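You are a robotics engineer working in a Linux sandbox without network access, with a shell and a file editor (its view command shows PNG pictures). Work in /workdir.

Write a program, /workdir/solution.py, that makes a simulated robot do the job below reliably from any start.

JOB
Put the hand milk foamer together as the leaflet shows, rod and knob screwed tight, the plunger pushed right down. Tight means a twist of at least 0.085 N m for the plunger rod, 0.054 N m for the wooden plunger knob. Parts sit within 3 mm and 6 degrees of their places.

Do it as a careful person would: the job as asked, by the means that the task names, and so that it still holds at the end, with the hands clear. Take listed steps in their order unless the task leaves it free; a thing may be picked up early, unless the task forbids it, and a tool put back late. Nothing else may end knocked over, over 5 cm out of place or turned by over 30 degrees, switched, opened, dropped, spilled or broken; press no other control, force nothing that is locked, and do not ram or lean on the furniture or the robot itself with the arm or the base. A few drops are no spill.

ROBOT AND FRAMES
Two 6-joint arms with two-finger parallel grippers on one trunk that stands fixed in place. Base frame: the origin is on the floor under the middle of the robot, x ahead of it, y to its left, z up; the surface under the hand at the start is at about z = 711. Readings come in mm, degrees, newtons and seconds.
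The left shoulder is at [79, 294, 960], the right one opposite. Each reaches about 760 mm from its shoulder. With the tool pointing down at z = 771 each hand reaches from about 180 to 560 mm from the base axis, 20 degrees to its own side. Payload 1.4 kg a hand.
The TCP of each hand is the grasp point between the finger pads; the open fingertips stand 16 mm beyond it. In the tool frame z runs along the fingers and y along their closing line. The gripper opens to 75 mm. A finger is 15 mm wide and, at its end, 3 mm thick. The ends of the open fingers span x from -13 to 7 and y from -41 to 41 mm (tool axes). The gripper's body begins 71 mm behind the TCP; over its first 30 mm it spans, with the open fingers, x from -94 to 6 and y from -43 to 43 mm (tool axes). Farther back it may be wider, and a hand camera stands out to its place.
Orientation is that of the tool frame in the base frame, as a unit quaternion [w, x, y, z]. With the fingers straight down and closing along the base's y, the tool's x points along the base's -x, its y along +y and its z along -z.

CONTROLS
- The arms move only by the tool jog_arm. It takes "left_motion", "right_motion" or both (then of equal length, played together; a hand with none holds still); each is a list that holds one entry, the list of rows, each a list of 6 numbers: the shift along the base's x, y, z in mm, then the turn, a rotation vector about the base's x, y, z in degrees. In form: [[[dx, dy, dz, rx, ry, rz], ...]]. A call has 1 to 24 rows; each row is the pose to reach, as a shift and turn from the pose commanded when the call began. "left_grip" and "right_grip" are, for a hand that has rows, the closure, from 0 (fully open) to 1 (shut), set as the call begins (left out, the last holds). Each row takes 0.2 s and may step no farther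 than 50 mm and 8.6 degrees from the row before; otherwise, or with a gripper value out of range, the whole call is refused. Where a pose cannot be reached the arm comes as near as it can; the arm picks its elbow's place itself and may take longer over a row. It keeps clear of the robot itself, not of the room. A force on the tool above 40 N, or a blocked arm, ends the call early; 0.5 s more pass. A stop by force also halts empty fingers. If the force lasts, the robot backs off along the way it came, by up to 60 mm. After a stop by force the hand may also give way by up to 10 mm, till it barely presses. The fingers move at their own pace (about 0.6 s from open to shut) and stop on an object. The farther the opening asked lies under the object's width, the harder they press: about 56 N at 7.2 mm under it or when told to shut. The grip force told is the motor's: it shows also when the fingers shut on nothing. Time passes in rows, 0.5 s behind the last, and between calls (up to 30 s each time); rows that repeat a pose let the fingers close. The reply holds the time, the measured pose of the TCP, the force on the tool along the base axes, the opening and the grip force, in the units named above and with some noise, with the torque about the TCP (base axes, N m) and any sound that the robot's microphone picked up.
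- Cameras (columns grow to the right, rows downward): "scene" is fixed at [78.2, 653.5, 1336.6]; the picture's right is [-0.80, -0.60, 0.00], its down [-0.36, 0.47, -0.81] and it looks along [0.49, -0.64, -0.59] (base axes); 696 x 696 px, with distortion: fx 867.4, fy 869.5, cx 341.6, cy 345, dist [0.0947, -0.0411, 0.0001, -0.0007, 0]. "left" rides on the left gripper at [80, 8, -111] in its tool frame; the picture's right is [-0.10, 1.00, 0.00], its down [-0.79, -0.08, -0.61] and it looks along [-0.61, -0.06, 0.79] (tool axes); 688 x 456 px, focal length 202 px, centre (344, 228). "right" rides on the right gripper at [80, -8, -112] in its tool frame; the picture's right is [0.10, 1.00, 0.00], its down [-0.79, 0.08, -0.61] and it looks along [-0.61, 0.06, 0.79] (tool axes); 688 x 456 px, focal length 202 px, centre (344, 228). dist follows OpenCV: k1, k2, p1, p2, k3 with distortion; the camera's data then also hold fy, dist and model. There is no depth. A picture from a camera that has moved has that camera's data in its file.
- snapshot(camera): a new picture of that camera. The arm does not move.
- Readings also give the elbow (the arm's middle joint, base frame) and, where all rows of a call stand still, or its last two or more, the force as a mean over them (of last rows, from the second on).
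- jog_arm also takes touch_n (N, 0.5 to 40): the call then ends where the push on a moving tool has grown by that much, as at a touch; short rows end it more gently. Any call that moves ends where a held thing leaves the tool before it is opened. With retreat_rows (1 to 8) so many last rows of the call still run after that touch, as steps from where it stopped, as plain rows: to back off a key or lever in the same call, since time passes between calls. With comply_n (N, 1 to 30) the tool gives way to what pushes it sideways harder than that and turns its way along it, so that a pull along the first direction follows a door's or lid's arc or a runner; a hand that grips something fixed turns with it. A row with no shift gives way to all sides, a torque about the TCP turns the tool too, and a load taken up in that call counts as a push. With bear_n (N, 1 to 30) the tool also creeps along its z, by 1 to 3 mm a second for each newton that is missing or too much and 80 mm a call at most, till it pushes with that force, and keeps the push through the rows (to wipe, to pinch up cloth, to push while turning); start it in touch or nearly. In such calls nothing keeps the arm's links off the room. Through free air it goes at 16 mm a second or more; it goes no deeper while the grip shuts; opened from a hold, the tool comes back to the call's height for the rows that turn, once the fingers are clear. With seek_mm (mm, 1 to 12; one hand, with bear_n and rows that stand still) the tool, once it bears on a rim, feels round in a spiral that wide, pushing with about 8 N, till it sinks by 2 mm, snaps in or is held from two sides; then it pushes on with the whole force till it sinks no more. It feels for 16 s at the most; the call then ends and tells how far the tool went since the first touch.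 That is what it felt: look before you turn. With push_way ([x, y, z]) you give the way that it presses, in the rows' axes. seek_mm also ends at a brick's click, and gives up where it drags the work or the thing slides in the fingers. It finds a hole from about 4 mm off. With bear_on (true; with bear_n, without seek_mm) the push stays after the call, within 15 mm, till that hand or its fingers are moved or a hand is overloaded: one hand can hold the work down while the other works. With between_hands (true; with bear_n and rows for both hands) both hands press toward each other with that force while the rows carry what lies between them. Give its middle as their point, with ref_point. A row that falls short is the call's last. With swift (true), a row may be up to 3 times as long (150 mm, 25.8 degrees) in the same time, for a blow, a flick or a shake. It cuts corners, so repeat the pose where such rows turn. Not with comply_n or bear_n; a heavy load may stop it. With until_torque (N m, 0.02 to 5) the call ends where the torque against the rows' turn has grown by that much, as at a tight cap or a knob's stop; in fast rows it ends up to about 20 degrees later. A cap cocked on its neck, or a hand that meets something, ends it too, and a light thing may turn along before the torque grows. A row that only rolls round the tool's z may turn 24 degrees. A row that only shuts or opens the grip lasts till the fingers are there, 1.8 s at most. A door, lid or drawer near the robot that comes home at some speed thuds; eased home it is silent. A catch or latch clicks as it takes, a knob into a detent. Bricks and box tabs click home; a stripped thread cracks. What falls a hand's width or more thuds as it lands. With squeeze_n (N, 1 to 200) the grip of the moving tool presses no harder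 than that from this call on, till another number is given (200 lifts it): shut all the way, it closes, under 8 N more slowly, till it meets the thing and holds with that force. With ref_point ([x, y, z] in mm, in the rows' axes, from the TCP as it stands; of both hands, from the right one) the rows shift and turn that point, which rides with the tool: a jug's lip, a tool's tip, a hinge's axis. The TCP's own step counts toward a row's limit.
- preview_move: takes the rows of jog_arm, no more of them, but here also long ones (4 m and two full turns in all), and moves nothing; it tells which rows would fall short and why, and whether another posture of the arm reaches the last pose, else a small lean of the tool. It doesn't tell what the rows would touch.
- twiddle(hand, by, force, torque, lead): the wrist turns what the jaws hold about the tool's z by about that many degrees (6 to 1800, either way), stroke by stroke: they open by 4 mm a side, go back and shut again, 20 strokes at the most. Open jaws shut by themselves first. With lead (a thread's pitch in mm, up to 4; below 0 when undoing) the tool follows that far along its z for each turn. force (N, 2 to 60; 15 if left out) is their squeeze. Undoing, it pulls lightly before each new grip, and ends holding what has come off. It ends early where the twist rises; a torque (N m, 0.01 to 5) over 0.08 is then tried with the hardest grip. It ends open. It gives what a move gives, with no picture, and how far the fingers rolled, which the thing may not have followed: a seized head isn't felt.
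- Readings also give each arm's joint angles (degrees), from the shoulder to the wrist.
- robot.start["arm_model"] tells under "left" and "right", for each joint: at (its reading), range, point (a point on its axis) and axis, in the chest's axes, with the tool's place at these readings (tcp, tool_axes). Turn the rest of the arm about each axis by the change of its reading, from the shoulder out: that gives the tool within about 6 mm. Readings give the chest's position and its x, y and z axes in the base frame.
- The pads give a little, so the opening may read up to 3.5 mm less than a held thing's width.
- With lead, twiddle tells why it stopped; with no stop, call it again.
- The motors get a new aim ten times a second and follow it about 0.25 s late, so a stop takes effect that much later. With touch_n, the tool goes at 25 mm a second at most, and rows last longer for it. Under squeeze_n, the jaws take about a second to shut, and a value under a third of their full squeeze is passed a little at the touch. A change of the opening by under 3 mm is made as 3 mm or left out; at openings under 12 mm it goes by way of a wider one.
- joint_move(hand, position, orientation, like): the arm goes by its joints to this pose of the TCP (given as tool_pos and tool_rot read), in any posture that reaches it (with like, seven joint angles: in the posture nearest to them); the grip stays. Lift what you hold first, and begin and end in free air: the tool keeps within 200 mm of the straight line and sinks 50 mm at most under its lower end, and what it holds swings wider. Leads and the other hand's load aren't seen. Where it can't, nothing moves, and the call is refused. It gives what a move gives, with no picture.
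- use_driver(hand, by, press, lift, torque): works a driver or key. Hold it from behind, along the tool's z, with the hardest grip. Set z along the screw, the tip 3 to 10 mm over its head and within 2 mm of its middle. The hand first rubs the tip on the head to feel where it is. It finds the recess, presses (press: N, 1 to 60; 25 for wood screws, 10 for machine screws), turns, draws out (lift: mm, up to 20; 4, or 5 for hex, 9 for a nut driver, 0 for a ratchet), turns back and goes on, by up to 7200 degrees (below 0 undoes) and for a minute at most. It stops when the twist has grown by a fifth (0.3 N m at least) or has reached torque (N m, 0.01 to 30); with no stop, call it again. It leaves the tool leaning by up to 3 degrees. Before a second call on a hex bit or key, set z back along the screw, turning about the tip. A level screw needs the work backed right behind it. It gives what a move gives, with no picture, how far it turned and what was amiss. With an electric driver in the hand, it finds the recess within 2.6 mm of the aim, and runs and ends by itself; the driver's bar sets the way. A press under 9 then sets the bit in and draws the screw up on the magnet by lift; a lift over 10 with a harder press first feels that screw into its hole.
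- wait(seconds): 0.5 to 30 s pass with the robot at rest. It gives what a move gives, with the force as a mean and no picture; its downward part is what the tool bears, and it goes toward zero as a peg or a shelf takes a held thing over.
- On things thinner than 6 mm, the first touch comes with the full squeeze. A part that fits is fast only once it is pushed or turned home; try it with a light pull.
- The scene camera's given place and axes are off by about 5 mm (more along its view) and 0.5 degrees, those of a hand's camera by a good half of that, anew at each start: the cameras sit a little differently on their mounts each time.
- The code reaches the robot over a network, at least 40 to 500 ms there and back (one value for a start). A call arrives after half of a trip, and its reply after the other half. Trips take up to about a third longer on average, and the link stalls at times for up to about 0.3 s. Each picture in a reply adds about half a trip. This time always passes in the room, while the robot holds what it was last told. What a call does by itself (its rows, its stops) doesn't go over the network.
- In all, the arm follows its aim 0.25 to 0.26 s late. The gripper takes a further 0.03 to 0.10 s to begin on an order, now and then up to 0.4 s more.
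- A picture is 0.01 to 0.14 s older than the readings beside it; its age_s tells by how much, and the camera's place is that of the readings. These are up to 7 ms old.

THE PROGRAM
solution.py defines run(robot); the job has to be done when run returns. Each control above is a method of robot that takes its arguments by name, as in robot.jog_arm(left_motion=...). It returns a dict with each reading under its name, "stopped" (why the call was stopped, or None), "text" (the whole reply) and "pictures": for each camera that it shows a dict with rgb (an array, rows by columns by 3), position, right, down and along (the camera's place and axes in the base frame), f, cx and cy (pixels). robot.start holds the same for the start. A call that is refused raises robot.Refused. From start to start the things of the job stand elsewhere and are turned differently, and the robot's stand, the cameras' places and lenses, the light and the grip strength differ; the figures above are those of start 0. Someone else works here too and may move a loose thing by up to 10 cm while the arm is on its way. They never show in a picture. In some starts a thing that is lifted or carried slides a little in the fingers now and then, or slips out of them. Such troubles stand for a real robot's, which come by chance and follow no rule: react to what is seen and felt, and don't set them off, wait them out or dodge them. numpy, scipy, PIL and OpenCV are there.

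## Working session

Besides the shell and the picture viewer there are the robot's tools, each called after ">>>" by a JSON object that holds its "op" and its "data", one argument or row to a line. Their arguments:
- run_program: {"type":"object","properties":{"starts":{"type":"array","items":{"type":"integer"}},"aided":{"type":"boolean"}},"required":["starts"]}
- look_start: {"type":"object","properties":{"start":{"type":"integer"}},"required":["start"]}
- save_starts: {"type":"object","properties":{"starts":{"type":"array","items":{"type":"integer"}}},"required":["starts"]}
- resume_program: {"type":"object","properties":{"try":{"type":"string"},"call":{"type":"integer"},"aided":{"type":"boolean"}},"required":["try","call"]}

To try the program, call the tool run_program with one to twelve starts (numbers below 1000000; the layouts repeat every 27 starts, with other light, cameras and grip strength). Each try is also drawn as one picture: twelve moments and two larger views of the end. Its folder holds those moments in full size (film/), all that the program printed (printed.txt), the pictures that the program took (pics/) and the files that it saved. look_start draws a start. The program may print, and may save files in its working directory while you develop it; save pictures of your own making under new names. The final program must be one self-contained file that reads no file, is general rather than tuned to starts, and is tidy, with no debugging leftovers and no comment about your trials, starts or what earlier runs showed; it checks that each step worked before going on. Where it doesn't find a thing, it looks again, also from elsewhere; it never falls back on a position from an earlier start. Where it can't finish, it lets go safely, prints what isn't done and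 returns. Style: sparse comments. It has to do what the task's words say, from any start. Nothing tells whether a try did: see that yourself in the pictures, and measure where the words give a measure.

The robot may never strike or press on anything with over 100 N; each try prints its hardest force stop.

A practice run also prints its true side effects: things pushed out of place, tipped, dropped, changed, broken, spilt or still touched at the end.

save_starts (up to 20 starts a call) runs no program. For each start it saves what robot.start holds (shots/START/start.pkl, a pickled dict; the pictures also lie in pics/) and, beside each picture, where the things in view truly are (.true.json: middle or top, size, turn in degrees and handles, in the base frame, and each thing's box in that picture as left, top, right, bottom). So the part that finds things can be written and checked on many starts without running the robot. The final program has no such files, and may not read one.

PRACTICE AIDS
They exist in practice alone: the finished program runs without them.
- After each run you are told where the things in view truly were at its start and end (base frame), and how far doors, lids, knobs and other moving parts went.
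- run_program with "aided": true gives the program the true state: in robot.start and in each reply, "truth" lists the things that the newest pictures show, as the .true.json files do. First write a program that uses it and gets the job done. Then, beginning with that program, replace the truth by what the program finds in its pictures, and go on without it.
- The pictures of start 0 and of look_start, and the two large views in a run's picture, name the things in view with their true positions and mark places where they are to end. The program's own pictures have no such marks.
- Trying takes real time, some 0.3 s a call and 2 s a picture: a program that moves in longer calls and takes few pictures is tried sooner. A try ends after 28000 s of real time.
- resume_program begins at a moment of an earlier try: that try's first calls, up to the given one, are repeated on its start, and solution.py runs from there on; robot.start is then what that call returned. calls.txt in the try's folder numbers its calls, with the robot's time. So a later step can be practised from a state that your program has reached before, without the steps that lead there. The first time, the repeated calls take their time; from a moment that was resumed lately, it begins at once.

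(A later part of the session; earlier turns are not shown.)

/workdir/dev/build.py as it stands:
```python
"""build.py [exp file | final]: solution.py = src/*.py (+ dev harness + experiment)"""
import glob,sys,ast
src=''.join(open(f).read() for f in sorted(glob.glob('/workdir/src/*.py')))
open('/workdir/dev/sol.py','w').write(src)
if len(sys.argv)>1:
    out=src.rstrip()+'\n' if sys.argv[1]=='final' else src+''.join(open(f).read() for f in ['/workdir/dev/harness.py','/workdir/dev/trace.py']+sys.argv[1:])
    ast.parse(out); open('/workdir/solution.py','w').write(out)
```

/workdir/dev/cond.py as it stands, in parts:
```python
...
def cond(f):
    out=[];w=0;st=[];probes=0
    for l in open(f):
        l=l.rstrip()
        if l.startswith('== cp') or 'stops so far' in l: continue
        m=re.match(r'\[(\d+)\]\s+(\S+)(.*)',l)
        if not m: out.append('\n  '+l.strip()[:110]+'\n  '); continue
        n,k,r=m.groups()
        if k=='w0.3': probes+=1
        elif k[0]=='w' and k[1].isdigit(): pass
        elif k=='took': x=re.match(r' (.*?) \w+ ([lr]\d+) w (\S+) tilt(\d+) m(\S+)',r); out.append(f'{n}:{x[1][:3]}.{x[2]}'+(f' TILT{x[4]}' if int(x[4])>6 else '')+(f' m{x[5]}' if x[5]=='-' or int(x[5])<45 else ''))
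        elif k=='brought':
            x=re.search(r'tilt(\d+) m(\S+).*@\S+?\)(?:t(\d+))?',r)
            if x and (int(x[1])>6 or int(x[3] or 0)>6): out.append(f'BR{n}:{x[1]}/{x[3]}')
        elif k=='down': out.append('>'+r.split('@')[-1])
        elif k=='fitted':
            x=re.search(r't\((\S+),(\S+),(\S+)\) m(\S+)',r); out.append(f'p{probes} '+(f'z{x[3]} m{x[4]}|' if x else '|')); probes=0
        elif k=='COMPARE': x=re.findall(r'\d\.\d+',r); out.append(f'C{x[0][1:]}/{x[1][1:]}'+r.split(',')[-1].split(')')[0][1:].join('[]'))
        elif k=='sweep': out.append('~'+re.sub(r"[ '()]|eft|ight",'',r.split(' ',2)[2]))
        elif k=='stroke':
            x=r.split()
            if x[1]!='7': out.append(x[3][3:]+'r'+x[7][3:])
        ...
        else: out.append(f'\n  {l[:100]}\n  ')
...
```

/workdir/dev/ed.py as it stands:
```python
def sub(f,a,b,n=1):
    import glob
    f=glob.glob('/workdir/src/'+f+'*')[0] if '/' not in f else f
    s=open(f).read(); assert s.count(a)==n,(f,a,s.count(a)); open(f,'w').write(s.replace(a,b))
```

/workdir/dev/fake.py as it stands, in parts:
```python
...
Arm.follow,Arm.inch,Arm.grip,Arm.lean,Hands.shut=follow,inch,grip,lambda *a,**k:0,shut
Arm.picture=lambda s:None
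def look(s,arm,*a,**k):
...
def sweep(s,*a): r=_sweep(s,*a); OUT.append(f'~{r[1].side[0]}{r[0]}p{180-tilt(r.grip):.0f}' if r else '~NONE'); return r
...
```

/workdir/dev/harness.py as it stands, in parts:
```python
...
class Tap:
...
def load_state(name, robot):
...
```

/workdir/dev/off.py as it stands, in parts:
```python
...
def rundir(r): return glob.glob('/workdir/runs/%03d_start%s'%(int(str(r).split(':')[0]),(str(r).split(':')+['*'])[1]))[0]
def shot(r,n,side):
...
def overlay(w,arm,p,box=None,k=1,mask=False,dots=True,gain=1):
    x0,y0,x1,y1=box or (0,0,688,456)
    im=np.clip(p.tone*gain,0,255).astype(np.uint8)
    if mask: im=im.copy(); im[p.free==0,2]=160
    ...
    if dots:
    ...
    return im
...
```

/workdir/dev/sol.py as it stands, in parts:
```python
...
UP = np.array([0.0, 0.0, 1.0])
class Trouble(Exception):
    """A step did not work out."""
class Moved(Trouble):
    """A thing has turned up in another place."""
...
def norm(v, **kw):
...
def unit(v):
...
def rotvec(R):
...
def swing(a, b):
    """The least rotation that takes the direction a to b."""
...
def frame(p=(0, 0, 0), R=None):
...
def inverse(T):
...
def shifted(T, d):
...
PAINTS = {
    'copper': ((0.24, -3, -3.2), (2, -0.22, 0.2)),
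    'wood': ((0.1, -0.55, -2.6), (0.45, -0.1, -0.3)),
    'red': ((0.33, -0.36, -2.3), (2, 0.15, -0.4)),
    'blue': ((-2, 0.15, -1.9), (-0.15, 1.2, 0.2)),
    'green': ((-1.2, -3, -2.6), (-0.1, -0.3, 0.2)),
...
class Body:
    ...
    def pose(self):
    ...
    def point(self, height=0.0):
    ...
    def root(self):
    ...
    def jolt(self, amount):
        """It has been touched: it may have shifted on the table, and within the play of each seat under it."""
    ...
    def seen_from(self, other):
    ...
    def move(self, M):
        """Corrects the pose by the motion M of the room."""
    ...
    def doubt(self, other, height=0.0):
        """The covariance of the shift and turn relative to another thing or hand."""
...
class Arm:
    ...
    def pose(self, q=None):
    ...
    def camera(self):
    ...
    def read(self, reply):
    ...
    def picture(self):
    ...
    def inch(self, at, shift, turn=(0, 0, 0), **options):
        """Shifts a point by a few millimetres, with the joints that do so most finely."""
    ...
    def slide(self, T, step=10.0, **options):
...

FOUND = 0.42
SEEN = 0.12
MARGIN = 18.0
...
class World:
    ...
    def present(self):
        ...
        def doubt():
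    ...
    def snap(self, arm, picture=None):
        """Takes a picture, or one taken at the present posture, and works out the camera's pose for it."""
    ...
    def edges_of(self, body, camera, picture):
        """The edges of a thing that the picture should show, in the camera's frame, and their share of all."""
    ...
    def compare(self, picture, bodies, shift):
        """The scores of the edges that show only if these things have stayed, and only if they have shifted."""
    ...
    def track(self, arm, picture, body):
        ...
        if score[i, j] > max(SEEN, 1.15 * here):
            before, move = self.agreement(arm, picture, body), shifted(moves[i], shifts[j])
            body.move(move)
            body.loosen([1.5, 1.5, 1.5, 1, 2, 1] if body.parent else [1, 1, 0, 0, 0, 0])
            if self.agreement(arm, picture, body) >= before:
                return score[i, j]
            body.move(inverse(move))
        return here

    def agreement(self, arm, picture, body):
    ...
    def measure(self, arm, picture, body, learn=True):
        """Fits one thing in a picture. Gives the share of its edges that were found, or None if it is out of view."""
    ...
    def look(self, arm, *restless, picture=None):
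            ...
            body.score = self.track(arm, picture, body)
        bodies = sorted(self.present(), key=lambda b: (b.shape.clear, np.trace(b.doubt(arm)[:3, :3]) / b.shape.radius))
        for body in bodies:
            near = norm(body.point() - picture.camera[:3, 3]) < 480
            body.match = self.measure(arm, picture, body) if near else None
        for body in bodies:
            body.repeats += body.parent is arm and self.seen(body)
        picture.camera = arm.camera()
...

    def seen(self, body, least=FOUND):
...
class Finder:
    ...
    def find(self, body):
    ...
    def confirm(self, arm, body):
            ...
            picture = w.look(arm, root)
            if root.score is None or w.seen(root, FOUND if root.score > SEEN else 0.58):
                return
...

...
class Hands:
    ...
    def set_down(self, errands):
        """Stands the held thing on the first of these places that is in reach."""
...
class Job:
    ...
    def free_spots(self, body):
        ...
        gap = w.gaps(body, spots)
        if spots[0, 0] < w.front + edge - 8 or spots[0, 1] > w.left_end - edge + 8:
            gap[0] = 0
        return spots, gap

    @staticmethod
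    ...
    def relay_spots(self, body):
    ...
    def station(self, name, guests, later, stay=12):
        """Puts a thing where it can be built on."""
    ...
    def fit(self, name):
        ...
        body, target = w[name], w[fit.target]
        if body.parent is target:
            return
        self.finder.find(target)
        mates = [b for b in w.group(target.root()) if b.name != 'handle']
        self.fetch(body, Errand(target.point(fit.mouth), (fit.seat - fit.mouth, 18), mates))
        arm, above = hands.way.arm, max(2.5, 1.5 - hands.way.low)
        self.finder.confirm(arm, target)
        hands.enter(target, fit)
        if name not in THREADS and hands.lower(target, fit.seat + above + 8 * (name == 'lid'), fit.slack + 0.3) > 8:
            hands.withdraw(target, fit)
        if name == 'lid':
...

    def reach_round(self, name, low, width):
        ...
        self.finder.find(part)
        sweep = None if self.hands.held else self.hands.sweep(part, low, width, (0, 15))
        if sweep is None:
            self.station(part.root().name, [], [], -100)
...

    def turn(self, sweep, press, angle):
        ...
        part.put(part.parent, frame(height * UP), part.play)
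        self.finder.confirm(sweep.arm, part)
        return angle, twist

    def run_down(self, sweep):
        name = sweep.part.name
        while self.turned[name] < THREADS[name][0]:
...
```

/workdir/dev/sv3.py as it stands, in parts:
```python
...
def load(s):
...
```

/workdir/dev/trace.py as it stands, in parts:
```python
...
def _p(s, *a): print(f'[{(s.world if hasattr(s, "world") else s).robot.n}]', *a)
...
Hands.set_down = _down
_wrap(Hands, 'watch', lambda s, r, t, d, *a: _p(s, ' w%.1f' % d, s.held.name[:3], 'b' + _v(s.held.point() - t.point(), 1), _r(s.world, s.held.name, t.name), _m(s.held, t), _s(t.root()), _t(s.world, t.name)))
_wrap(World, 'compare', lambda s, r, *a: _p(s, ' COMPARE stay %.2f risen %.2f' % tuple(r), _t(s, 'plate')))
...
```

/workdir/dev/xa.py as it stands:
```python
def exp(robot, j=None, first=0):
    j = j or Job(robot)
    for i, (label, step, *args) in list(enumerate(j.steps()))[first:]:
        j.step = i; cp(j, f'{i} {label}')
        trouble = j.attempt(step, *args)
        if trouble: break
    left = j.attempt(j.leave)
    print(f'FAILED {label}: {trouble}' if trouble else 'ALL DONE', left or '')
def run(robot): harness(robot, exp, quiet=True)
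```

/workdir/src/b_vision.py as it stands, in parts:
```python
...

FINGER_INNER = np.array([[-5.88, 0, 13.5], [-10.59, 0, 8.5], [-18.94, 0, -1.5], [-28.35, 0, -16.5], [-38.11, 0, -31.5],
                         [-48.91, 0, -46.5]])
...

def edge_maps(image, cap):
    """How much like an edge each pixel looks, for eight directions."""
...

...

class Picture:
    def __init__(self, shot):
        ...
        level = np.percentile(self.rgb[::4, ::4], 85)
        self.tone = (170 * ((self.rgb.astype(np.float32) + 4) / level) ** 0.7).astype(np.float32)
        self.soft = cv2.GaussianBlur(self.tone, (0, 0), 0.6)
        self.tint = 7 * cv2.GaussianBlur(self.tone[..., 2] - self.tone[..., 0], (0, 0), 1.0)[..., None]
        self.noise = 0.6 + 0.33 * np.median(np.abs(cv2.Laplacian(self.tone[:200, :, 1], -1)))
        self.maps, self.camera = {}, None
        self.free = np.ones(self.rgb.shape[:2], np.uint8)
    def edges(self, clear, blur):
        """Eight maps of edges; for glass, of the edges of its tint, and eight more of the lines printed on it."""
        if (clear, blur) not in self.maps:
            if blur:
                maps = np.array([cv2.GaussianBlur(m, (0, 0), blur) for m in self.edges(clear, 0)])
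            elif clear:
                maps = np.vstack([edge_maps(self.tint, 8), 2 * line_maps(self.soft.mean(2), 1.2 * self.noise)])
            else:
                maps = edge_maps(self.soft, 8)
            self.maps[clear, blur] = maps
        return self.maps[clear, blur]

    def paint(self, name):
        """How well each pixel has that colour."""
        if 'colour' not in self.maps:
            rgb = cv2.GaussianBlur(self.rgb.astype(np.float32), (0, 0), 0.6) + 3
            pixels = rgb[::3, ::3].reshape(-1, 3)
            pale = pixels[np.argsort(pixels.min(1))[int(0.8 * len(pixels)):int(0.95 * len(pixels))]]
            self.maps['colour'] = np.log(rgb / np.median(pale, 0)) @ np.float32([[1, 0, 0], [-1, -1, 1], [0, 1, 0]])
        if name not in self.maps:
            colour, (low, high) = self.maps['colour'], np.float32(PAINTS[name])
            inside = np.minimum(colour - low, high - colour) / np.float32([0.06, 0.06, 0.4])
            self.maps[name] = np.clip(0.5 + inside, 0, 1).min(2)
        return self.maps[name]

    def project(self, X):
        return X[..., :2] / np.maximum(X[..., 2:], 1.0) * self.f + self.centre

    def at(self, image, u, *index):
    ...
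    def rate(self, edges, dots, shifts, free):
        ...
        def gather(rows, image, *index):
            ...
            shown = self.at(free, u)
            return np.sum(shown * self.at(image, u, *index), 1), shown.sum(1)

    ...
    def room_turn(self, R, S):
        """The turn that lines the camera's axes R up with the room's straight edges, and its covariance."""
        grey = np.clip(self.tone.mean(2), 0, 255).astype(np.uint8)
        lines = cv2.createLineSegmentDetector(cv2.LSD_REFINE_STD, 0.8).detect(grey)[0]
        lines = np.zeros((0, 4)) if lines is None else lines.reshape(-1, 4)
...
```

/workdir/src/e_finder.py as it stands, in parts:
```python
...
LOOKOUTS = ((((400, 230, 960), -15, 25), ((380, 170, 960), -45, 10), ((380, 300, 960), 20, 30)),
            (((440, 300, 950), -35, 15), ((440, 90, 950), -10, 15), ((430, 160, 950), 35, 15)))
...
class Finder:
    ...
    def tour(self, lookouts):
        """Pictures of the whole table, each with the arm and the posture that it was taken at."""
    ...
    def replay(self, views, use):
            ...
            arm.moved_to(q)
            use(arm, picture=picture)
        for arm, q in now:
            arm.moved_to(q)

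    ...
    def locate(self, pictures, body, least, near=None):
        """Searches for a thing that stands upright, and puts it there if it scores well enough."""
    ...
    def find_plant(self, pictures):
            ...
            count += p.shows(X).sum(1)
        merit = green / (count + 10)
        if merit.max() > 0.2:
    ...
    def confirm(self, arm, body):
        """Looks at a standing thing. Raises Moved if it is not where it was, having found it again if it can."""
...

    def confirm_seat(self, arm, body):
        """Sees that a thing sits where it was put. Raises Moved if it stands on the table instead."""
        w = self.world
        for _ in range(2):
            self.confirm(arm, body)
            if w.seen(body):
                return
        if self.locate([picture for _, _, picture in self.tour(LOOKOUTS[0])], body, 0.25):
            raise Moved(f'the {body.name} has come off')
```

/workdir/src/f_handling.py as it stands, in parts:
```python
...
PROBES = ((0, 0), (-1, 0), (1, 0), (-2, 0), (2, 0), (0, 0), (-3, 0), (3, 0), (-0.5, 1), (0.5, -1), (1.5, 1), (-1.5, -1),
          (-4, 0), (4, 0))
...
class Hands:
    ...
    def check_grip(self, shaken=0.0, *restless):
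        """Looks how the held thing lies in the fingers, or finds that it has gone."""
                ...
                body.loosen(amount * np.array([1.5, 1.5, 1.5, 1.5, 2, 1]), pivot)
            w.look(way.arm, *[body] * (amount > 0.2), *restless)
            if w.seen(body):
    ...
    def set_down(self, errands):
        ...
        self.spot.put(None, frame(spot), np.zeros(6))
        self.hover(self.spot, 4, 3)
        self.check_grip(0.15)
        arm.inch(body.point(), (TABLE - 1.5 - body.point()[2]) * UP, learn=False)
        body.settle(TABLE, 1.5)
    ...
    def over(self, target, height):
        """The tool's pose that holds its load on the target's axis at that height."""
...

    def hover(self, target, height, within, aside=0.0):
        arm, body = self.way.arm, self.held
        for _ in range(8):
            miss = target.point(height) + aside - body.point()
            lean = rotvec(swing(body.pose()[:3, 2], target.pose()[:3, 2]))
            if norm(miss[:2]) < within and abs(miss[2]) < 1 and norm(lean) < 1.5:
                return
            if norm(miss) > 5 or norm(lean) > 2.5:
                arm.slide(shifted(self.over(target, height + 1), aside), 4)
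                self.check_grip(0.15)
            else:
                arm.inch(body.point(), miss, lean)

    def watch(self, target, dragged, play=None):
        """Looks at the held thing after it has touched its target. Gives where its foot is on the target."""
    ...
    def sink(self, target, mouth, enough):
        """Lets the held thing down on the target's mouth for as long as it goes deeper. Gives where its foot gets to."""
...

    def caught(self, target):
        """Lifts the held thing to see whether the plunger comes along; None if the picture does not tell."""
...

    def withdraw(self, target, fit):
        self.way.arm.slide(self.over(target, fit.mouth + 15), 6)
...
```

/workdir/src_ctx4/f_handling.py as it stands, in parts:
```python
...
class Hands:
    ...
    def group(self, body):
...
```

View /workdir/view/a.png

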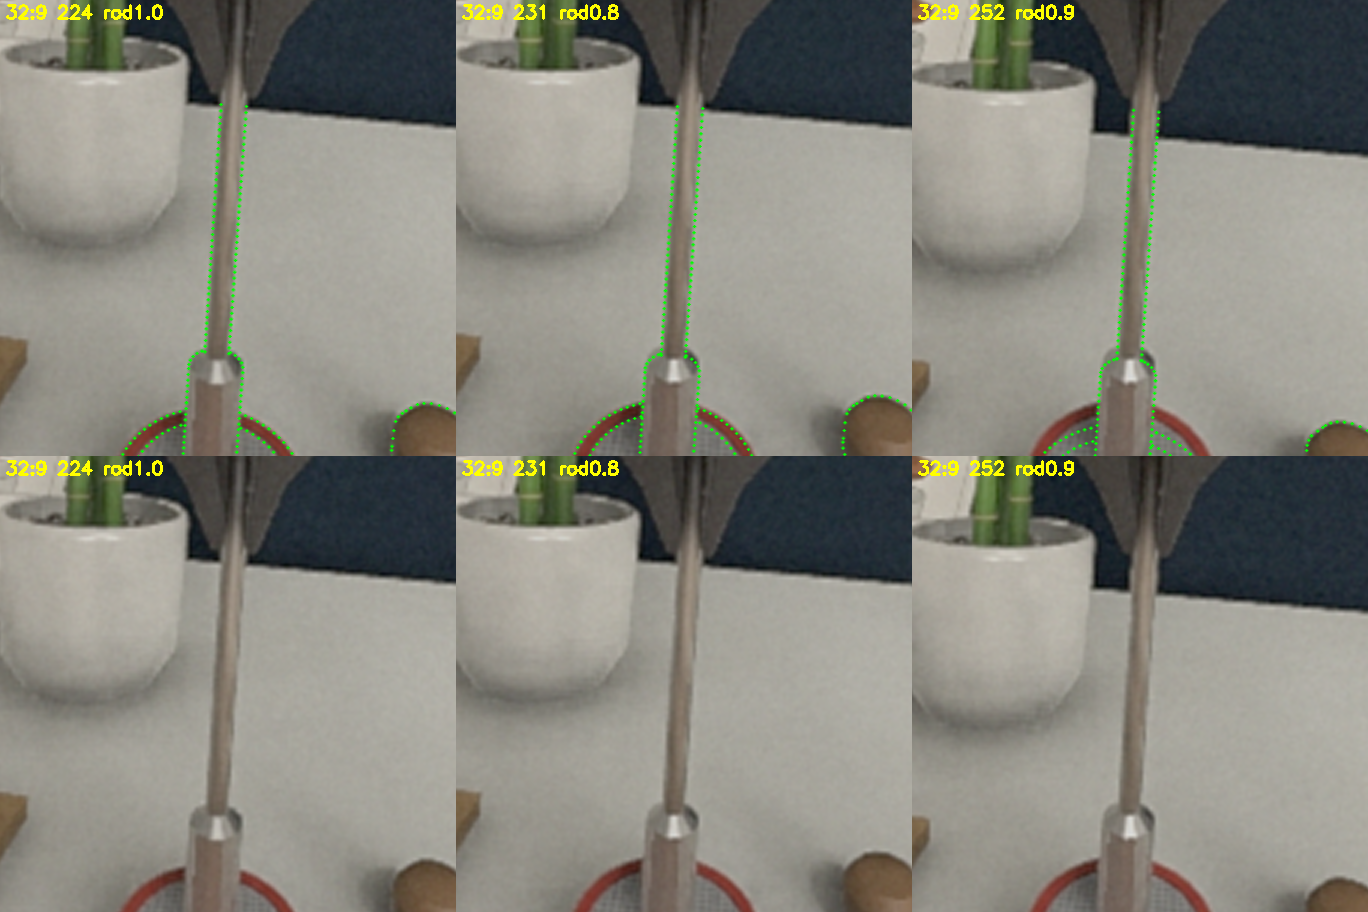

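```bash
cd /workdir; grep -h "fitted\|LOCATE" runs/032_start{0,17,21}/trace.txt | cut -c1-90 | head -24; python3 dev/lv.py "32:0,122,4,black disc" "32:17,177,4,black disc" "32:21,163,4,black disc" 32:0,173,4,spacer "32:21,330,4,red disc" 32:2,480,2.5,plate
```

```text
[87] fitted beaker (-0.6,-0.5,5.0) t(-0,-0,5) m63 @(463,183,716)
[137] LOCATE black disc False 6 (421,277,720) s52 m28 @(420,276,720)
[137] fitted black disc (0.0,0.0,8.7) t(0,0,9) m28 @(420,276,720)
[172] fitted spacer (-0.0,-0.0,13.7) t(0,0,14) m52 @(419,276,725)
[218] fitted red disc (-0.1,0.1,23.5) t(-1,0,24) m88 @(417,277,735)
[261] fitted rod (0.0,0.0,35.0) t(0,0,35) m89 @(414,275,746)
[439] fitted plate (0.4,-0.2,5.0) t(-1,-1,5) m50 @(462,182,721)
[481] fitted lid (0.1,0.1,73.3) t(0,0,73) m91 @(462,182,823)
[517] fitted knob (0.0,0.0,130.5) t(0,0,130) m100 @(463,183,880)
[117] fitted beaker (-0.4,-0.6,5.2) t(-1,0,5) m69 @(415,-421,716)
[192] LOCATE black disc False 6 (417,-289,720) s51 m41 @(414,-288,720)
[192] fitted black disc (0.0,0.0,8.7) t(1,-1,9) m41 @(414,-288,720)
[230] fitted spacer (-0.0,-0.1,13.6) t(-1,0,14) m71 @(410,-287,725)
[265] fitted red disc (0.1,-0.1,23.3) t(-1,0,24) m91 @(411,-287,735)
[306] fitted rod (0.1,0.0,34.6) t(0,0,35) m84 @(407,-287,746)
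[494] fitted plate (0.1,0.1,4.9) t(-1,-1,5) m- @(414,-421,721)
[540] fitted lid (-0.2,0.1,73.3) t(0,1,73) m71 @(414,-420,823)
[609] fitted knob (-0.0,0.0,130.1) t(0,0,130) m98 @(415,-422,880)
[88] fitted beaker (-0.3,-0.7,5.2) t(-1,1,5) m81 @(374,-419,716)
[161] fitted black disc (-0.1,-0.1,8.3) t(0,0,9) m43 @(367,2,720)
[231] fitted spacer (0.0,-0.0,13.7) t(0,1,14) m51 @(369,4,725)
[330] fitted red disc (0.0,-0.1,23.4) t(1,0,24) m45 @(370,3,735)
[370] fitted rod (-0.0,-0.0,35.0) t(0,0,35) m89 @(369,4,746)
[565] fitted plate (0.1,0.1,5.0) t(0,0,5) m- @(374,-420,721)
```

View /workdir/view/a.png

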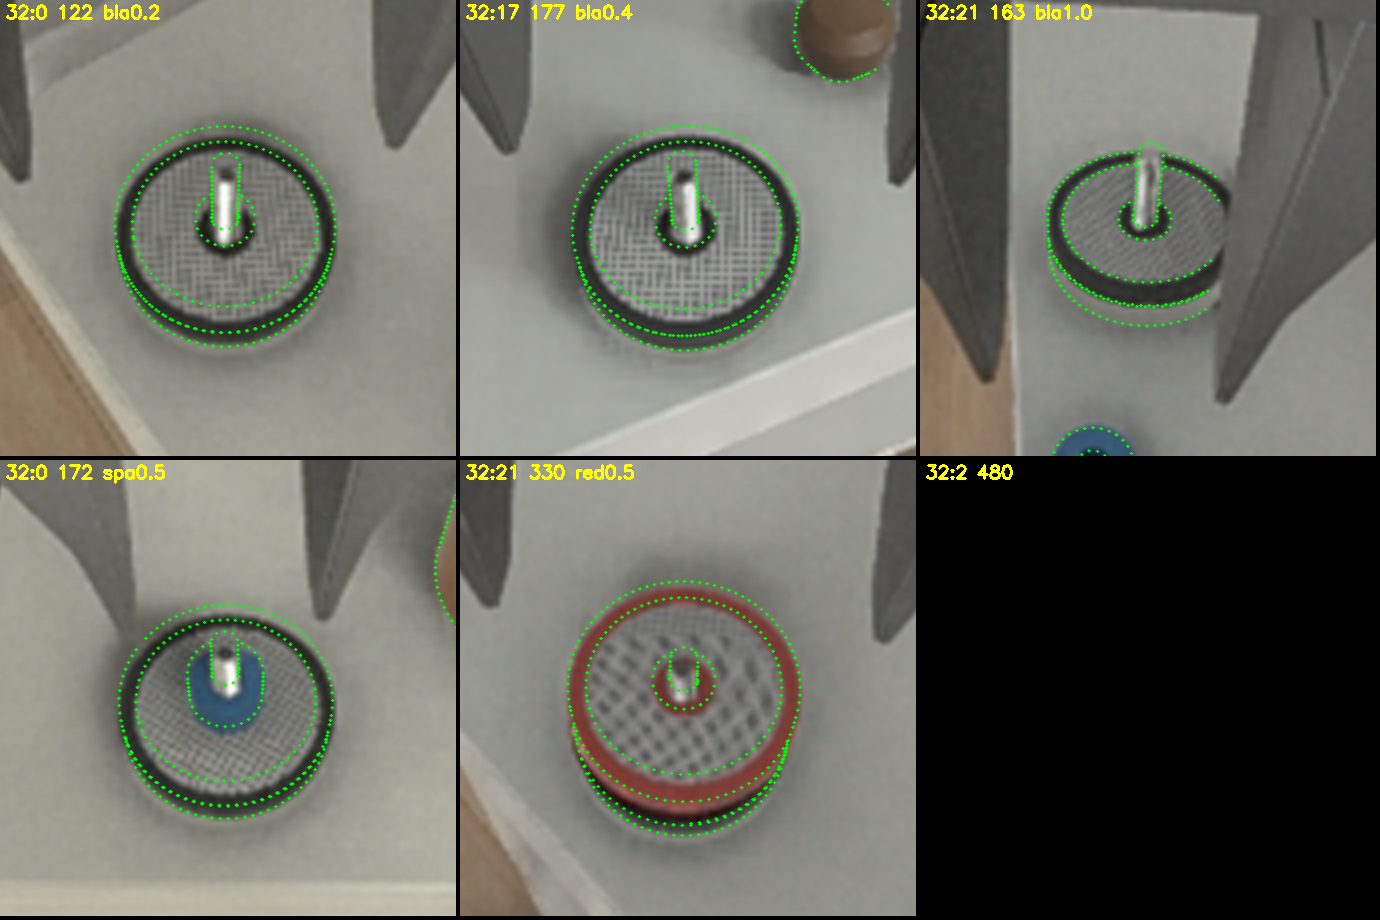

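```bash
cd /workdir; cat dev/sv.py | cut -c1-200; cat > dev/replay.py <<'E'
"""replay.py run:start [last call] [prof]: runs the present sources against the recorded replies, as long as the kinds of call agree"""
import sys,resource,cProfile,pstats
exec(open('/workdir/dev/off.py').read().split("\nif __na"+"me__")[0]); exec(open('/workdir/dev/trace.py').read()); exec(open('/workdir/dev/xa.py').read())
cp=lambda *a:None
r=sys.argv[1]; last=int(sys.argv[2]); log=_pk.load(open(rundir(r)+'/log.pkl','rb'))[0]
files={s:sorted(glob.glob(f'{rundir(r)}/pics/*_{s}.png'),key=lambda f:int(os.path.basename(f).split('_')[0]))[1:] for s in ('left','right')}
class End(BaseException): pass
class R:
    Refused=KeyboardInterrupt; i=0
    start=_pk.load(open('/workdir/shots/%s/start.pkl'%r.split(':')[1],'rb'))
    def nxt(s,name):
        if s.i>=min(last,len(log)) or log[s.i][1]!=name: print('end at',s.i); raise End
        s.i+=1; return dict(log[s.i-1][3])
    def jog_arm(s,**k): return s.nxt('jog_arm')
    def snapshot(s,camera):
        rep=s.nxt('snapshot'); f=files[camera].pop(0)[:-4]; d=json.load(open(f+'.json')); d['rgb']=np.array(Image.open(f+'.png').convert('RGB')); rep['pictures']={camera:d}; return rep
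def main():
    try: exp(Tap(R()))
    except End: pass
t0=_tm.process_time()
if len(sys.argv)>3: cProfile.run('main()','/tmp/prof'); pstats.Stats('/tmp/prof').sort_stats('cumtime').print_stats(45)
else: main()
print('cpu %.0f s, peak %d MB'%(_tm.process_time()-t0,resource.getrusage(resource.RUSAGE_SELF).ru_maxrss/1024))
E
python3 dev/replay.py 32:0 270 prof | grep -v "^\[" | cut -c1-130 | sed 's/<string>://' | tail -52
```

```text
"""offline survey test on recorded runs"""
exec(open('/workdir/dev/lv.py').read().split("\nif __na"+"me__")[0])
import pickle
def test(r):
    log,L=_pk.load(open(rundir(r)+'/log.pkl','rb')); s=int(r.split(':')[1])
    class R: pass
    robot=R(); robot.start=pickle.load(open(f'/workdir/shots/{s}/start.pkl','rb')); robot.n=0
    w=World(robot); F=Finder(w); views=[]; truth={}
    for n,name,kw,rep in log[:15]:
        for x in rep.get('truth') or []: truth.setdefault(x['name'],x)
        if name=='jog_arm':
            for arm in w.arms: arm.read(rep)
        else:
            arm=w.left if kw['camera']=='left' else w.right; views.append((arm,arm.q,arm.picture(shot(r,n,arm.side))))
    for k in (s,s+27):
        for f in glob.glob(f'/workdir/shots/{k}/pics/*.true.json'):
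            j=json.load(open(f))
            for x in (j['things'] if isinstance(j,dict) else j): truth.setdefault(x['name'],x)
    for arm in w.arms: w.calibrate(arm,[p for a,_,p in views if a is arm])
    F.replay(views,w.snap); F.tour=lambda l:views; t0=_tm.time(); first={}
    loc=F.locate
    def locate(p,b,*a): ok=loc(p,b,*a); first[b.name]=b.point().copy(); return ok
    F.locate=locate
    try: F.survey()
    except Trouble as e: print(e)
    out=[]
    for b in w.things.values():
        T=true_pose(truth,b.name)
        if T is None: out.append(b.name+'?'); continue
        out.append(f"{b.name[:3]} {b.score or 0:.2f} {norm(first.get(b.name,b.point())-T[:3,3]):.0f}>{norm(b.point()-T[:3,3]):.1f}")
    pl=np.array(truth['bamboo plant']['centre'][:2])
    print(r,' '.join(out),'| plant',w.fixtures['plant'][1][:2,3]-pl,'front %.0f left %.0f'%(w.front-pl[0]+250,w.left_end-pl[1]-487),'t%.0f'%(_tm.time()-t0),flush=True)
    return w,views
if __name__=='__main__':
    for s in sys.argv[2].split(','): test(f'{sys.argv[1]}:{s}')
   Ordered by: cumulative time
   List reduced from 991 to 45 due to restriction <45>

   ncalls  tottime  percall  cumtime  percall filename:lineno(function)
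     15/1    0.000    0.000   78.460   78.460 {built-in method builtins.exec}
        1    0.000    0.000   78.459   78.459 1(<module>)
        1    0.001    0.001   78.459   78.459 /workdir/dev/replay.py:17(main)
        1    0.000    0.000   78.458   78.458 1(exp)
        9    0.000    0.000   78.453    8.717 1843(attempt)
    51/10    0.005    0.000   63.596    6.360 3(g)
        5    0.000    0.000   36.313    7.263 1747(fit)
     3819    0.044    0.000   27.674    0.007 966(rate)
       94    0.003    0.000   27.272    0.290 1912(_logged_look)
       94    0.010    0.000   27.168    0.289 1028(look)
       10    0.000    0.000   22.351    2.235 1215(locate)
43255/17812    0.016    0.000   22.277    0.001 {built-in method builtins.max}
       23    0.000    0.000   22.155    0.963 1225(<genexpr>)
       13    0.138    0.011   22.155    1.704 1193(scan)
        1    0.000    0.000   21.502   21.502 1304(survey)
        1    0.000    0.000   21.469   21.469 1287(search)
     3821    0.453    0.000   21.135    0.006 466(rate)
      196    0.091    0.000   20.612    0.105 1135(stances)
        5    0.000    0.000   19.899    3.980 1735(fetch)
        6    0.001    0.000   19.804    3.301 1415(take)
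        2    0.000    0.000   19.601    9.801 1719(station)
    10589    0.357    0.000   19.161    0.002 713(solve)
    36618    0.674    0.000   16.898    0.000 689(true_chain)
       18    0.005    0.000   15.984    0.888 1381(ways)
    34408    0.040    0.000   15.821    0.000 697(pose)
       48    0.001    0.000   15.392    0.321 1447(check_grip)
     9208    3.489    0.000   13.613    0.001 469(gather)
    45626    1.756    0.000   13.261    0.000 675(error_terms)
     1025    0.056    0.000   13.084    0.013 1011(measure)
        2    0.647    0.323   12.282    6.141 1685(work_spots)
       40    0.000    0.000   11.322    0.283 1315(confirm)
        6    0.002    0.000   10.214    1.702 1397(choose)
    95106    4.065    0.000    9.741    0.000 645(chain)
      735    0.370    0.001    8.460    0.012 516(match)
        5    0.000    0.000    8.223    1.645 1554(enter)
   344516    8.183    0.000    8.183    0.000 {method 'reduce' of 'numpy.ufunc' objects}
       72    0.002    0.000    8.158    0.113 34(_track)
       72    0.010    0.000    8.127    0.113 982(track)
       20    0.000    0.000    6.618    0.331 1523(watch)
   800443    1.253    0.000    6.595    0.000 35(rot)
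     3821    0.180    0.000    6.470    0.002 945(template)
     3675    2.542    0.001    6.439    0.002 489(find_edges)
        5    0.001    0.000    5.484    1.097 1331(confirm_seat)
      107    0.001    0.000    5.465    0.051 918(snap)
        6    0.000    0.000    5.239    0.873 1468(bring)


cpu 96 s, peak 604 MB
```

```bash
cd /workdir; python3 - <<'E'
exec(open('dev/ed.py').read())
# memory
sub('b_','''        self.tone = (170 * ((self.rgb.astype(np.float32) + 4) / level) ** 0.7).astype(np.float32)
        self.soft = cv2.GaussianBlur(self.tone, (0, 0), 0.6)
        self.tint = 7 * cv2.GaussianBlur(self.tone[..., 2] - self.tone[..., 0], (0, 0), 1.0)[..., None]
        self.noise = 0.6 + 0.33 * np.median(np.abs(cv2.Laplacian(self.tone[:200, :, 1], -1)))
''','''        tone = np.float32(170 * ((self.rgb.astype(np.float32) + 4) / level) ** 0.7)
        self.grey = np.clip(tone.mean(2), 0, 255).astype(np.uint8)
        self.soft = cv2.GaussianBlur(tone, (0, 0), 0.6)
        self.tint = 7 * cv2.GaussianBlur(tone[..., 2] - tone[..., 0], (0, 0), 1.0)[..., None]
        self.noise = 0.6 + 0.33 * np.median(np.abs(cv2.Laplacian(tone[:200, :, 1], -1)))
''')
sub('b_','''        grey = np.clip(self.tone.mean(2), 0, 255).astype(np.uint8)
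''','')
sub('b_','.detect(grey)','.detect(self.grey)')
s=open('src/b_vision.py').read()
a=s.index('def edge_maps'); b=s.index('class Picture')
s=s[:a]+'''def directed(look):
    """Eight maps of how much more like an edge each pixel looks in one direction than across it, in units of 1 / FULL."""
    maps = [np.int8(FULL * look(float(np.cos(az)), float(np.sin(az)))) for az in np.arange(8) * np.pi / 8]
    return [np.int8(one - np.float32(0.8) * maps[i - 4]) for i, one in enumerate(maps)]


def edge_maps(image, cap):
    gx, gy = (cv2.Sobel(image, -1, i, 1 - i, scale=0.125).reshape(image.shape) for i in (1, 0))
    xx, xy, yy = (np.einsum('ijk,ijk->ij', a, b) for a, b in ((gx, gx), (gx, gy), (gy, gy)))
    return directed(lambda c, s: 1 - cap * cap / (c * c * xx + 2 * c * s * xy + s * s * yy + cap * cap))


def line_maps(grey, cap):
    """The like for thin dark lines, which count double."""
    def look(c, s):
        sides = [cv2.warpAffine(grey, np.c_[np.eye(2), [d * c, d * s]], grey.shape[::-1]) for d in (-2, 2)]
        dip = np.maximum(cv2.GaussianBlur(np.minimum(*sides) - grey, (0, 0), 0.7), 0)
        return 2 * dip * dip / (dip * dip + cap * cap)

    return directed(look)


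'''+s[b:]
a=s.index('        if (clear, blur) not in self.maps:'); b=s.index('    def project(self')
s=s[:a]+'''        if (clear, blur) not in self.maps:
            if blur:
                maps = [np.int8(cv2.GaussianBlur(np.int16(m), (0, 0), blur)) for m in self.edges(clear, 0)]
            elif clear:
                maps = edge_maps(self.tint, 8) + line_maps(self.soft.mean(2), 1.2 * self.noise)
            else:
                maps = edge_maps(self.soft, 8)
            self.maps[clear, blur] = np.array(maps)
        return self.maps[clear, blur]

    def paint(self, name):
        """How well each pixel has that colour, up to FULL."""
        if name not in self.maps:
            rgb = cv2.GaussianBlur(self.rgb.astype(np.float32), (0, 0), 0.6) + 3
            pixels = rgb[::3, ::3].reshape(-1, 3)
            pale = pixels[np.argsort(pixels.min(1))[int(0.8 * len(pixels)):int(0.95 * len(pixels))]]
            red, green, blue = cv2.split(np.log(rgb / np.median(pale, 0)))
            colour = np.array([red - green, blue - green, green])
            for key, limits in PAINTS.items():
                low, high = np.float32(limits)[..., None, None]
                inside = np.minimum(colour - low, high - colour) / np.float32([0.06, 0.06, 0.4])[:, None, None]
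                self.maps[key] = np.uint8(FULL * np.clip(0.5 + inside.min(0), 0, 1))
        return self.maps[name]

'''+s[b:]
s=s.replace("FINGER_INNER = ","FULL = 60\nFINGER_INNER = ",1)
open('src/b_vision.py','w').write(s)
sub('b_','return np.sum(shown * self.at(image, u, *index), 1), shown.sum(1)','return np.sum(shown * self.at(image, u, *index), 1) / FULL, shown.sum(1)')
sub('e_','merit = green / (count + 10)','merit = green / FULL / (count + 10)')
sub('e_','''            use(arm, picture=picture)
''','''            use(arm, picture=picture)
            picture.maps.clear()
''')
sub('/workdir/dev/off.py','p.tone*gain','(170*((p.rgb+4.)/np.percentile(p.rgb[::4,::4],85))**.7)*gain')
# order of measurement, jumps
sub('d_','''        bodies = sorted(self.present(), key=lambda b: (b.shape.clear, np.trace(b.doubt(arm)[:3, :3]) / b.shape.radius))
        for body in bodies:
            near = norm(body.point() - picture.camera[:3, 3]) < 480
            body.match = self.measure(arm, picture, body) if near else None
        for body in bodies:
''','''        shown = {b: len(self.edges_of(b, picture.camera, picture)[0]) for b in self.present()
                 if norm(b.point() - picture.camera[:3, 3]) < 480}
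        for body in self.things.values():
            body.match = None
        for body in sorted(filter(shown.get, shown), key=lambda b: (b.shape.clear, np.trace(b.doubt(arm)[:3, :3]) / shown[b])):
            body.match = self.measure(arm, picture, body)
        for body in shown:
''')
sub('d_','''            if self.agreement(arm, picture, body) >= before:
''','''            if self.agreement(arm, picture, body) >= before + (0.12 if body.parent else 0):
''')
sub('d_','''            before, move = self.agreement(arm, picture, body), shifted(moves[i], shifts[j])
''','''            before, move = self.agreement(arm, picture, body), shifted(moves[i], shifts[j])
            doubts = self.belief.P.copy()
''')
sub('d_','''            body.move(inverse(move))
''','''            body.move(inverse(move))
            self.belief.P = doubts
''')
# hover, enter, lift test
s=open('src/f_handling.py').read()
a=s.index('    def hover(self'); b=s.index('    def watch(self')
s=s[:a]+'''    def hover(self, target, height, within, aside=0.0):
        arm, body = self.way.arm, self.held
        for count in range(7):
            miss = target.point(height) + aside - body.point()
            lean = rotvec(swing(body.pose()[:3, 2], target.pose()[:3, 2]))
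            if norm(miss[:2]) < within and abs(miss[2]) < 1 and norm(lean) < 1.5:
                return
            if (norm(miss) > 5 or norm(lean) > 2.5) and count < 3:
                arm.slide(shifted(self.over(target, height + 2), aside), 4)
                self.check_grip()
            else:
                arm.inch(body.point(), miss * min(1, 5 / norm(miss)), lean)

'''+s[b:]
a=s.index('    def caught(self'); b=s.index('    def withdraw(self')
s=s[:a]+'''    def caught(self, target, fit):
        """Lifts the held thing to see whether the plunger comes along, and sets it back unless that stays behind.
        Gives None if the picture does not tell."""
        w, arm, body = self.world, self.way.arm, self.held
        start = arm.pose()
        arm.slide(shifted(start, (25 if target is w['plate'] else 42) * UP), 6)
        plunger = [b for b in w.group(w['plate']) if b.name != 'lid']
        stayed, risen = w.compare(w.snap(arm), plunger, body.point() - target.point(fit.seat))
        verdict = None if max(stayed, risen) < 0.22 else bool(risen > stayed)
        if verdict is not False:
            arm.slide(start, 4)
            arm.inch(body.point(), np.clip(fit.seat - 1.5 - body.seen_from(target)[2], -5, 0) * UP, learn=False)
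        self.watch(target, 2.5)
        return verdict

    def enter(self, target, fit):
        """Feels for the target's mouth with the held thing, at one point after another, till it goes on."""
        arm, body, start, unsure = self.way.arm, self.held, target.point(), 0
        threaded = fit.mouth - fit.seat < 5
        view = unit((body.point() - arm.camera()[:3, 3]) * [1, 1, 0])
        for along, across in PROBES:
            aim = target, fit.mouth + 2 + 1.5 * threaded, 0.45 * fit.play, fit.play * (along * view + across * np.cross(UP, view))
            self.hover(*aim)
            self.watch(target, 0.5)
            self.hover(*aim)
            foot = self.sink(target, fit.mouth, min(5.5, 0.7 * (fit.mouth - fit.seat)))
            verdict = self.caught(target, fit) if threaded else fit.mouth - foot[2] > 5.5 or None
            unsure += verdict is None and foot[2] - fit.seat < 1.1 and norm(foot[:2]) < 1.8
            if verdict or unsure == 3:
                return
            if verdict is None:
                arm.inch(body.point(), (3 + np.clip(fit.mouth - foot[2], 1, 4)) * UP, learn=False)
                self.watch(target, 0.7)
            if norm(target.point() - start) > 20:
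                break
        self.withdraw(target, fit)

'''+s[b:]
open('src/f_handling.py','w').write(s)
sub('f_','''        self.hover(self.spot, 4, 3)
        self.check_grip(0.15)
''','''        self.hover(self.spot, 4, 3)
        self.check_grip()
''')
sub('f_','''w.look(way.arm, *[body] * (amount > 0.2), *restless)''','''w.look(way.arm, *[body] * (amount > 0), *restless)''')
# seat check
s=open('src/e_finder.py').read()
a=s.index('    def confirm_seat')
s=s[:a]+'''    def confirm_seat(self, arm, body):
        """Sees that a thing sits where it was put, from near by or else from all round."""
        w, sightings = self.world, []

        def look(arm, picture):
            w.look(arm, body.root(), picture=picture)
            sightings.append(w.seen(body))

        for _ in range(2):
            self.confirm(arm, body)
            if w.seen(body):
                return
            body.jolt(2.5)
        views = self.tour(LOOKOUTS[0])
        self.replay(views, look)
        if sum(sightings) < 2 and self.locate([picture for _, _, picture in views], body, 0.25):
            raise Moved(f'the {body.name} has come off')
        if not any(sightings):
            raise Trouble(f'the {body.name} cannot be seen in its place')
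'''
open('src/e_finder.py','w').write(s)
sub('g_','''        if body.parent is target:
            return
''','''        if body.parent is target:
            return self.finder.confirm_seat(w.left, body)
''')
sub('/workdir/dev/trace.py',"_p(s, ' w%.1f' % d,","_p(s, ' w%.1f' % d,")
sub('/workdir/dev/cond.py',"k=='w0.3'","k=='w0.5'")
E
cat > /tmp/al.py <<'E'
exec(open('/workdir/dev/off.py').read().split("\nif __na"+"me__")[0])
class Rb: n=0
for r,n,side in (('32:0',172,'left'),('32:21',161,'right'),('32:21',231,'right'),('32:21',330,'right'),('32:17',230,'right'),('32:1',338,'right')):
  for k in range(3):
    j=load_state(f'{rundir(r)}/cp{n}.pkl',Rb); w=j.world; arm=getattr(w,side); p=arm.picture(shot(r,n,side)); b=w['plate']; a=b.point()
    if k: b.move(frame(np.random.RandomState(k).normal(0,2,3)*[1,1,0]))
    b.jolt(1.5); t=_tm.time(); w.look(arm,b,picture=p); print(r,n,b.point()-a,'s%.2f'%b.score,' '.join('%s %.2f'%(x.name[:3],x.match or 0) for x in w.group(b)),'%.2fs'%(_tm.time()-t))
E
python3 /tmp/al.py; python3 dev/replay.py 32:0 62 | tail -8 | cut -c1-150
```

```text
32:0 172 [-2.72 -0.16 -0.  ] s0.47 bla 0.97 spa 0.79 pla 0.79 0.40s
32:0 172 [-2.65 -0.29 -0.01] s0.52 bla 1.00 spa 0.88 pla 0.79 0.30s
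32:0 172 [-2.71 -0.16 -0.  ] s0.54 bla 0.98 spa 0.83 pla 0.79 0.22s
32:21 161 [-1.34 -1.38  0.  ] s0.59 bla 0.99 pla 0.69 0.14s
32:21 161 [-1.33 -1.24  0.  ] s0.59 bla 0.99 pla 0.72 0.32s
32:21 161 [-1.37 -1.33  0.  ] s0.59 bla 0.99 pla 0.70 0.22s
32:21 231 [-1.72 -1.56 -0.  ] s0.53 bla 1.00 spa 0.91 pla 0.73 0.21s
32:21 231 [-1.74 -1.58 -0.  ] s0.55 bla 1.00 spa 0.91 pla 0.72 0.18s
32:21 231 [-1.69 -1.57 -0.  ] s0.55 bla 1.00 spa 0.91 pla 0.76 0.16s
32:21 330 [-1.55 -1.38  0.  ] s0.38 red 0.99 bla 0.87 spa 0.00 pla 0.86 0.16s
32:21 330 [-1.58 -1.39  0.  ] s0.43 red 0.97 bla 0.87 spa 0.00 pla 0.88 0.22s
32:21 330 [-1.56 -1.37  0.  ] s0.38 red 0.97 bla 0.90 spa 0.00 pla 0.88 0.15s
32:17 230 [-0.02 -0.01 -0.  ] s0.49 bla 0.98 spa 0.73 pla 0.72 0.24s
32:17 230 [-0.01 -0.02 -0.  ] s0.48 bla 0.97 spa 0.73 pla 0.72 0.43s
32:17 230 [-0.02 -0.02 -0.  ] s0.50 bla 0.98 spa 0.71 pla 0.72 0.22s
32:1 338 [ 0.06 -0.01 -0.  ] s0.28 red 0.46 bla 0.95 spa 0.00 pla 0.58 0.25s
32:1 338 [ 0.43 -0.43 -0.  ] s0.32 red 0.49 bla 0.85 spa 0.00 pla 0.50 0.19s
32:1 338 [ 0.22 -0.47 -0.01] s0.29 red 0.51 bla 0.92 spa 0.00 pla 0.45 0.19s
[15] survey err 4 4 3 3 3 3 4 3 2 3 2 bounds (382,638,344)
end at 29
cpu 29 s, peak 258 MB
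```

```bash
cd /workdir; python3 - <<'E'
exec(open('dev/ed.py').read())
sub('d_','FOUND = 0.42\n','FOUND, SURE = 0.42, 0.56\n')
sub('e_','else 0.58):','else SURE):')
sub('e_','sightings.append(w.seen(body))','sightings.append(w.seen(body, SURE))')
sub('e_','''            if w.seen(body):
                return
            body.jolt(2.5)''','''            if w.seen(body, SURE):
                return
            body.jolt(2.5)''')
sub('g_','''        if spots[0, 0] < w.front + edge - 8 or spots[0, 1] > w.left_end - edge + 8:
            gap[0] = 0
        return spots, gap
''','''        gap[0] *= not self.overhangs(body, 3)
        return spots, gap

    def overhangs(self, body, by=9):
        x, y, _ = body.point()
        return body.shape.radius - min(x - self.world.front, self.world.left_end - y) > by
''')
sub('g_','''        if body.parent is target:
            return self.finder.confirm_seat(w.left, body)
        self.finder.find(target)
''','''        self.finder.find(target)
        if body.parent is target:
            return self.finder.confirm_seat(w.left, body)
        if hands.held is body and self.overhangs(target.root()):
            hands.set_down(self.relay_spots(body))
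        if hands.held is not body and (hands.held or self.overhangs(target.root())):
            self.station(target.root().name, [name], [], -100)
''')
sub('g_','''        sweep = None if self.hands.held else self.hands.sweep(part, low, width, (0, 15))
''','''        sweep = None if self.hands.held or self.overhangs(part.root()) else self.hands.sweep(part, low, width, (0, 15))
''')
sub('g_','''        self.finder.confirm(sweep.arm, part)
        return angle, twist
''','''        self.finder.confirm(sweep.arm, part)
        if self.overhangs(part.root()):
            raise Trouble(f'the {part.root().name} has crept to the edge of the table')
        return angle, twist
''')
E
python3 dev/build.py dev/xa.py; python3 dev/fake.py 1,9
```

```text
Traceback (most recent call last):
  File "/workdir/dev/fake.py", line 55, in <module>
    for label,f,*a in JOB.steps(): f(*a)
                                   ~^^^^
  File "/workdir/dev/fake.py", line 37, in survey
    s.tour(LOOKOUTS[0])
    ~~~~~~^^^^^^^^^^^^^
  File "sol", line 1187, in tour
  File "sol", line 1195, in replay
AttributeError: 'NoneType' object has no attribute 'maps'
```

```bash
cd /workdir; sed -i 's/^Arm.picture=lambda s:None/Arm.picture=lambda s:type("P",(),dict(maps={}))()/' dev/fake.py; python3 dev/fake.py 1,9
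```

```text
1 holH:R45/32 >(471,-403) bea:L30/32 >(468,-27) bea:R15/34 pla:R30/26 >(464,-270) bla:R30/21 spa:R30/30 red:R0/24 rod:R45/29 ~r210p0 ~r60p20 pla:R30/32 lid:L15/34 >(468,13) lid:R15/34 kno:R15/34 ~r210p0 [25s]
9 holH:R45/32 >(421,-425) bea:L30/32 >(418,4) bea:R15/33 pla:R30/32 >(414,-274) bla:R0/31 spa:R30/32 red:R0/30 rod:R45/24 ~r210p0 ~r50p20 pla:R30/32 lid:R45/24 kno:R0/28 ~r210p0 [28s]
```

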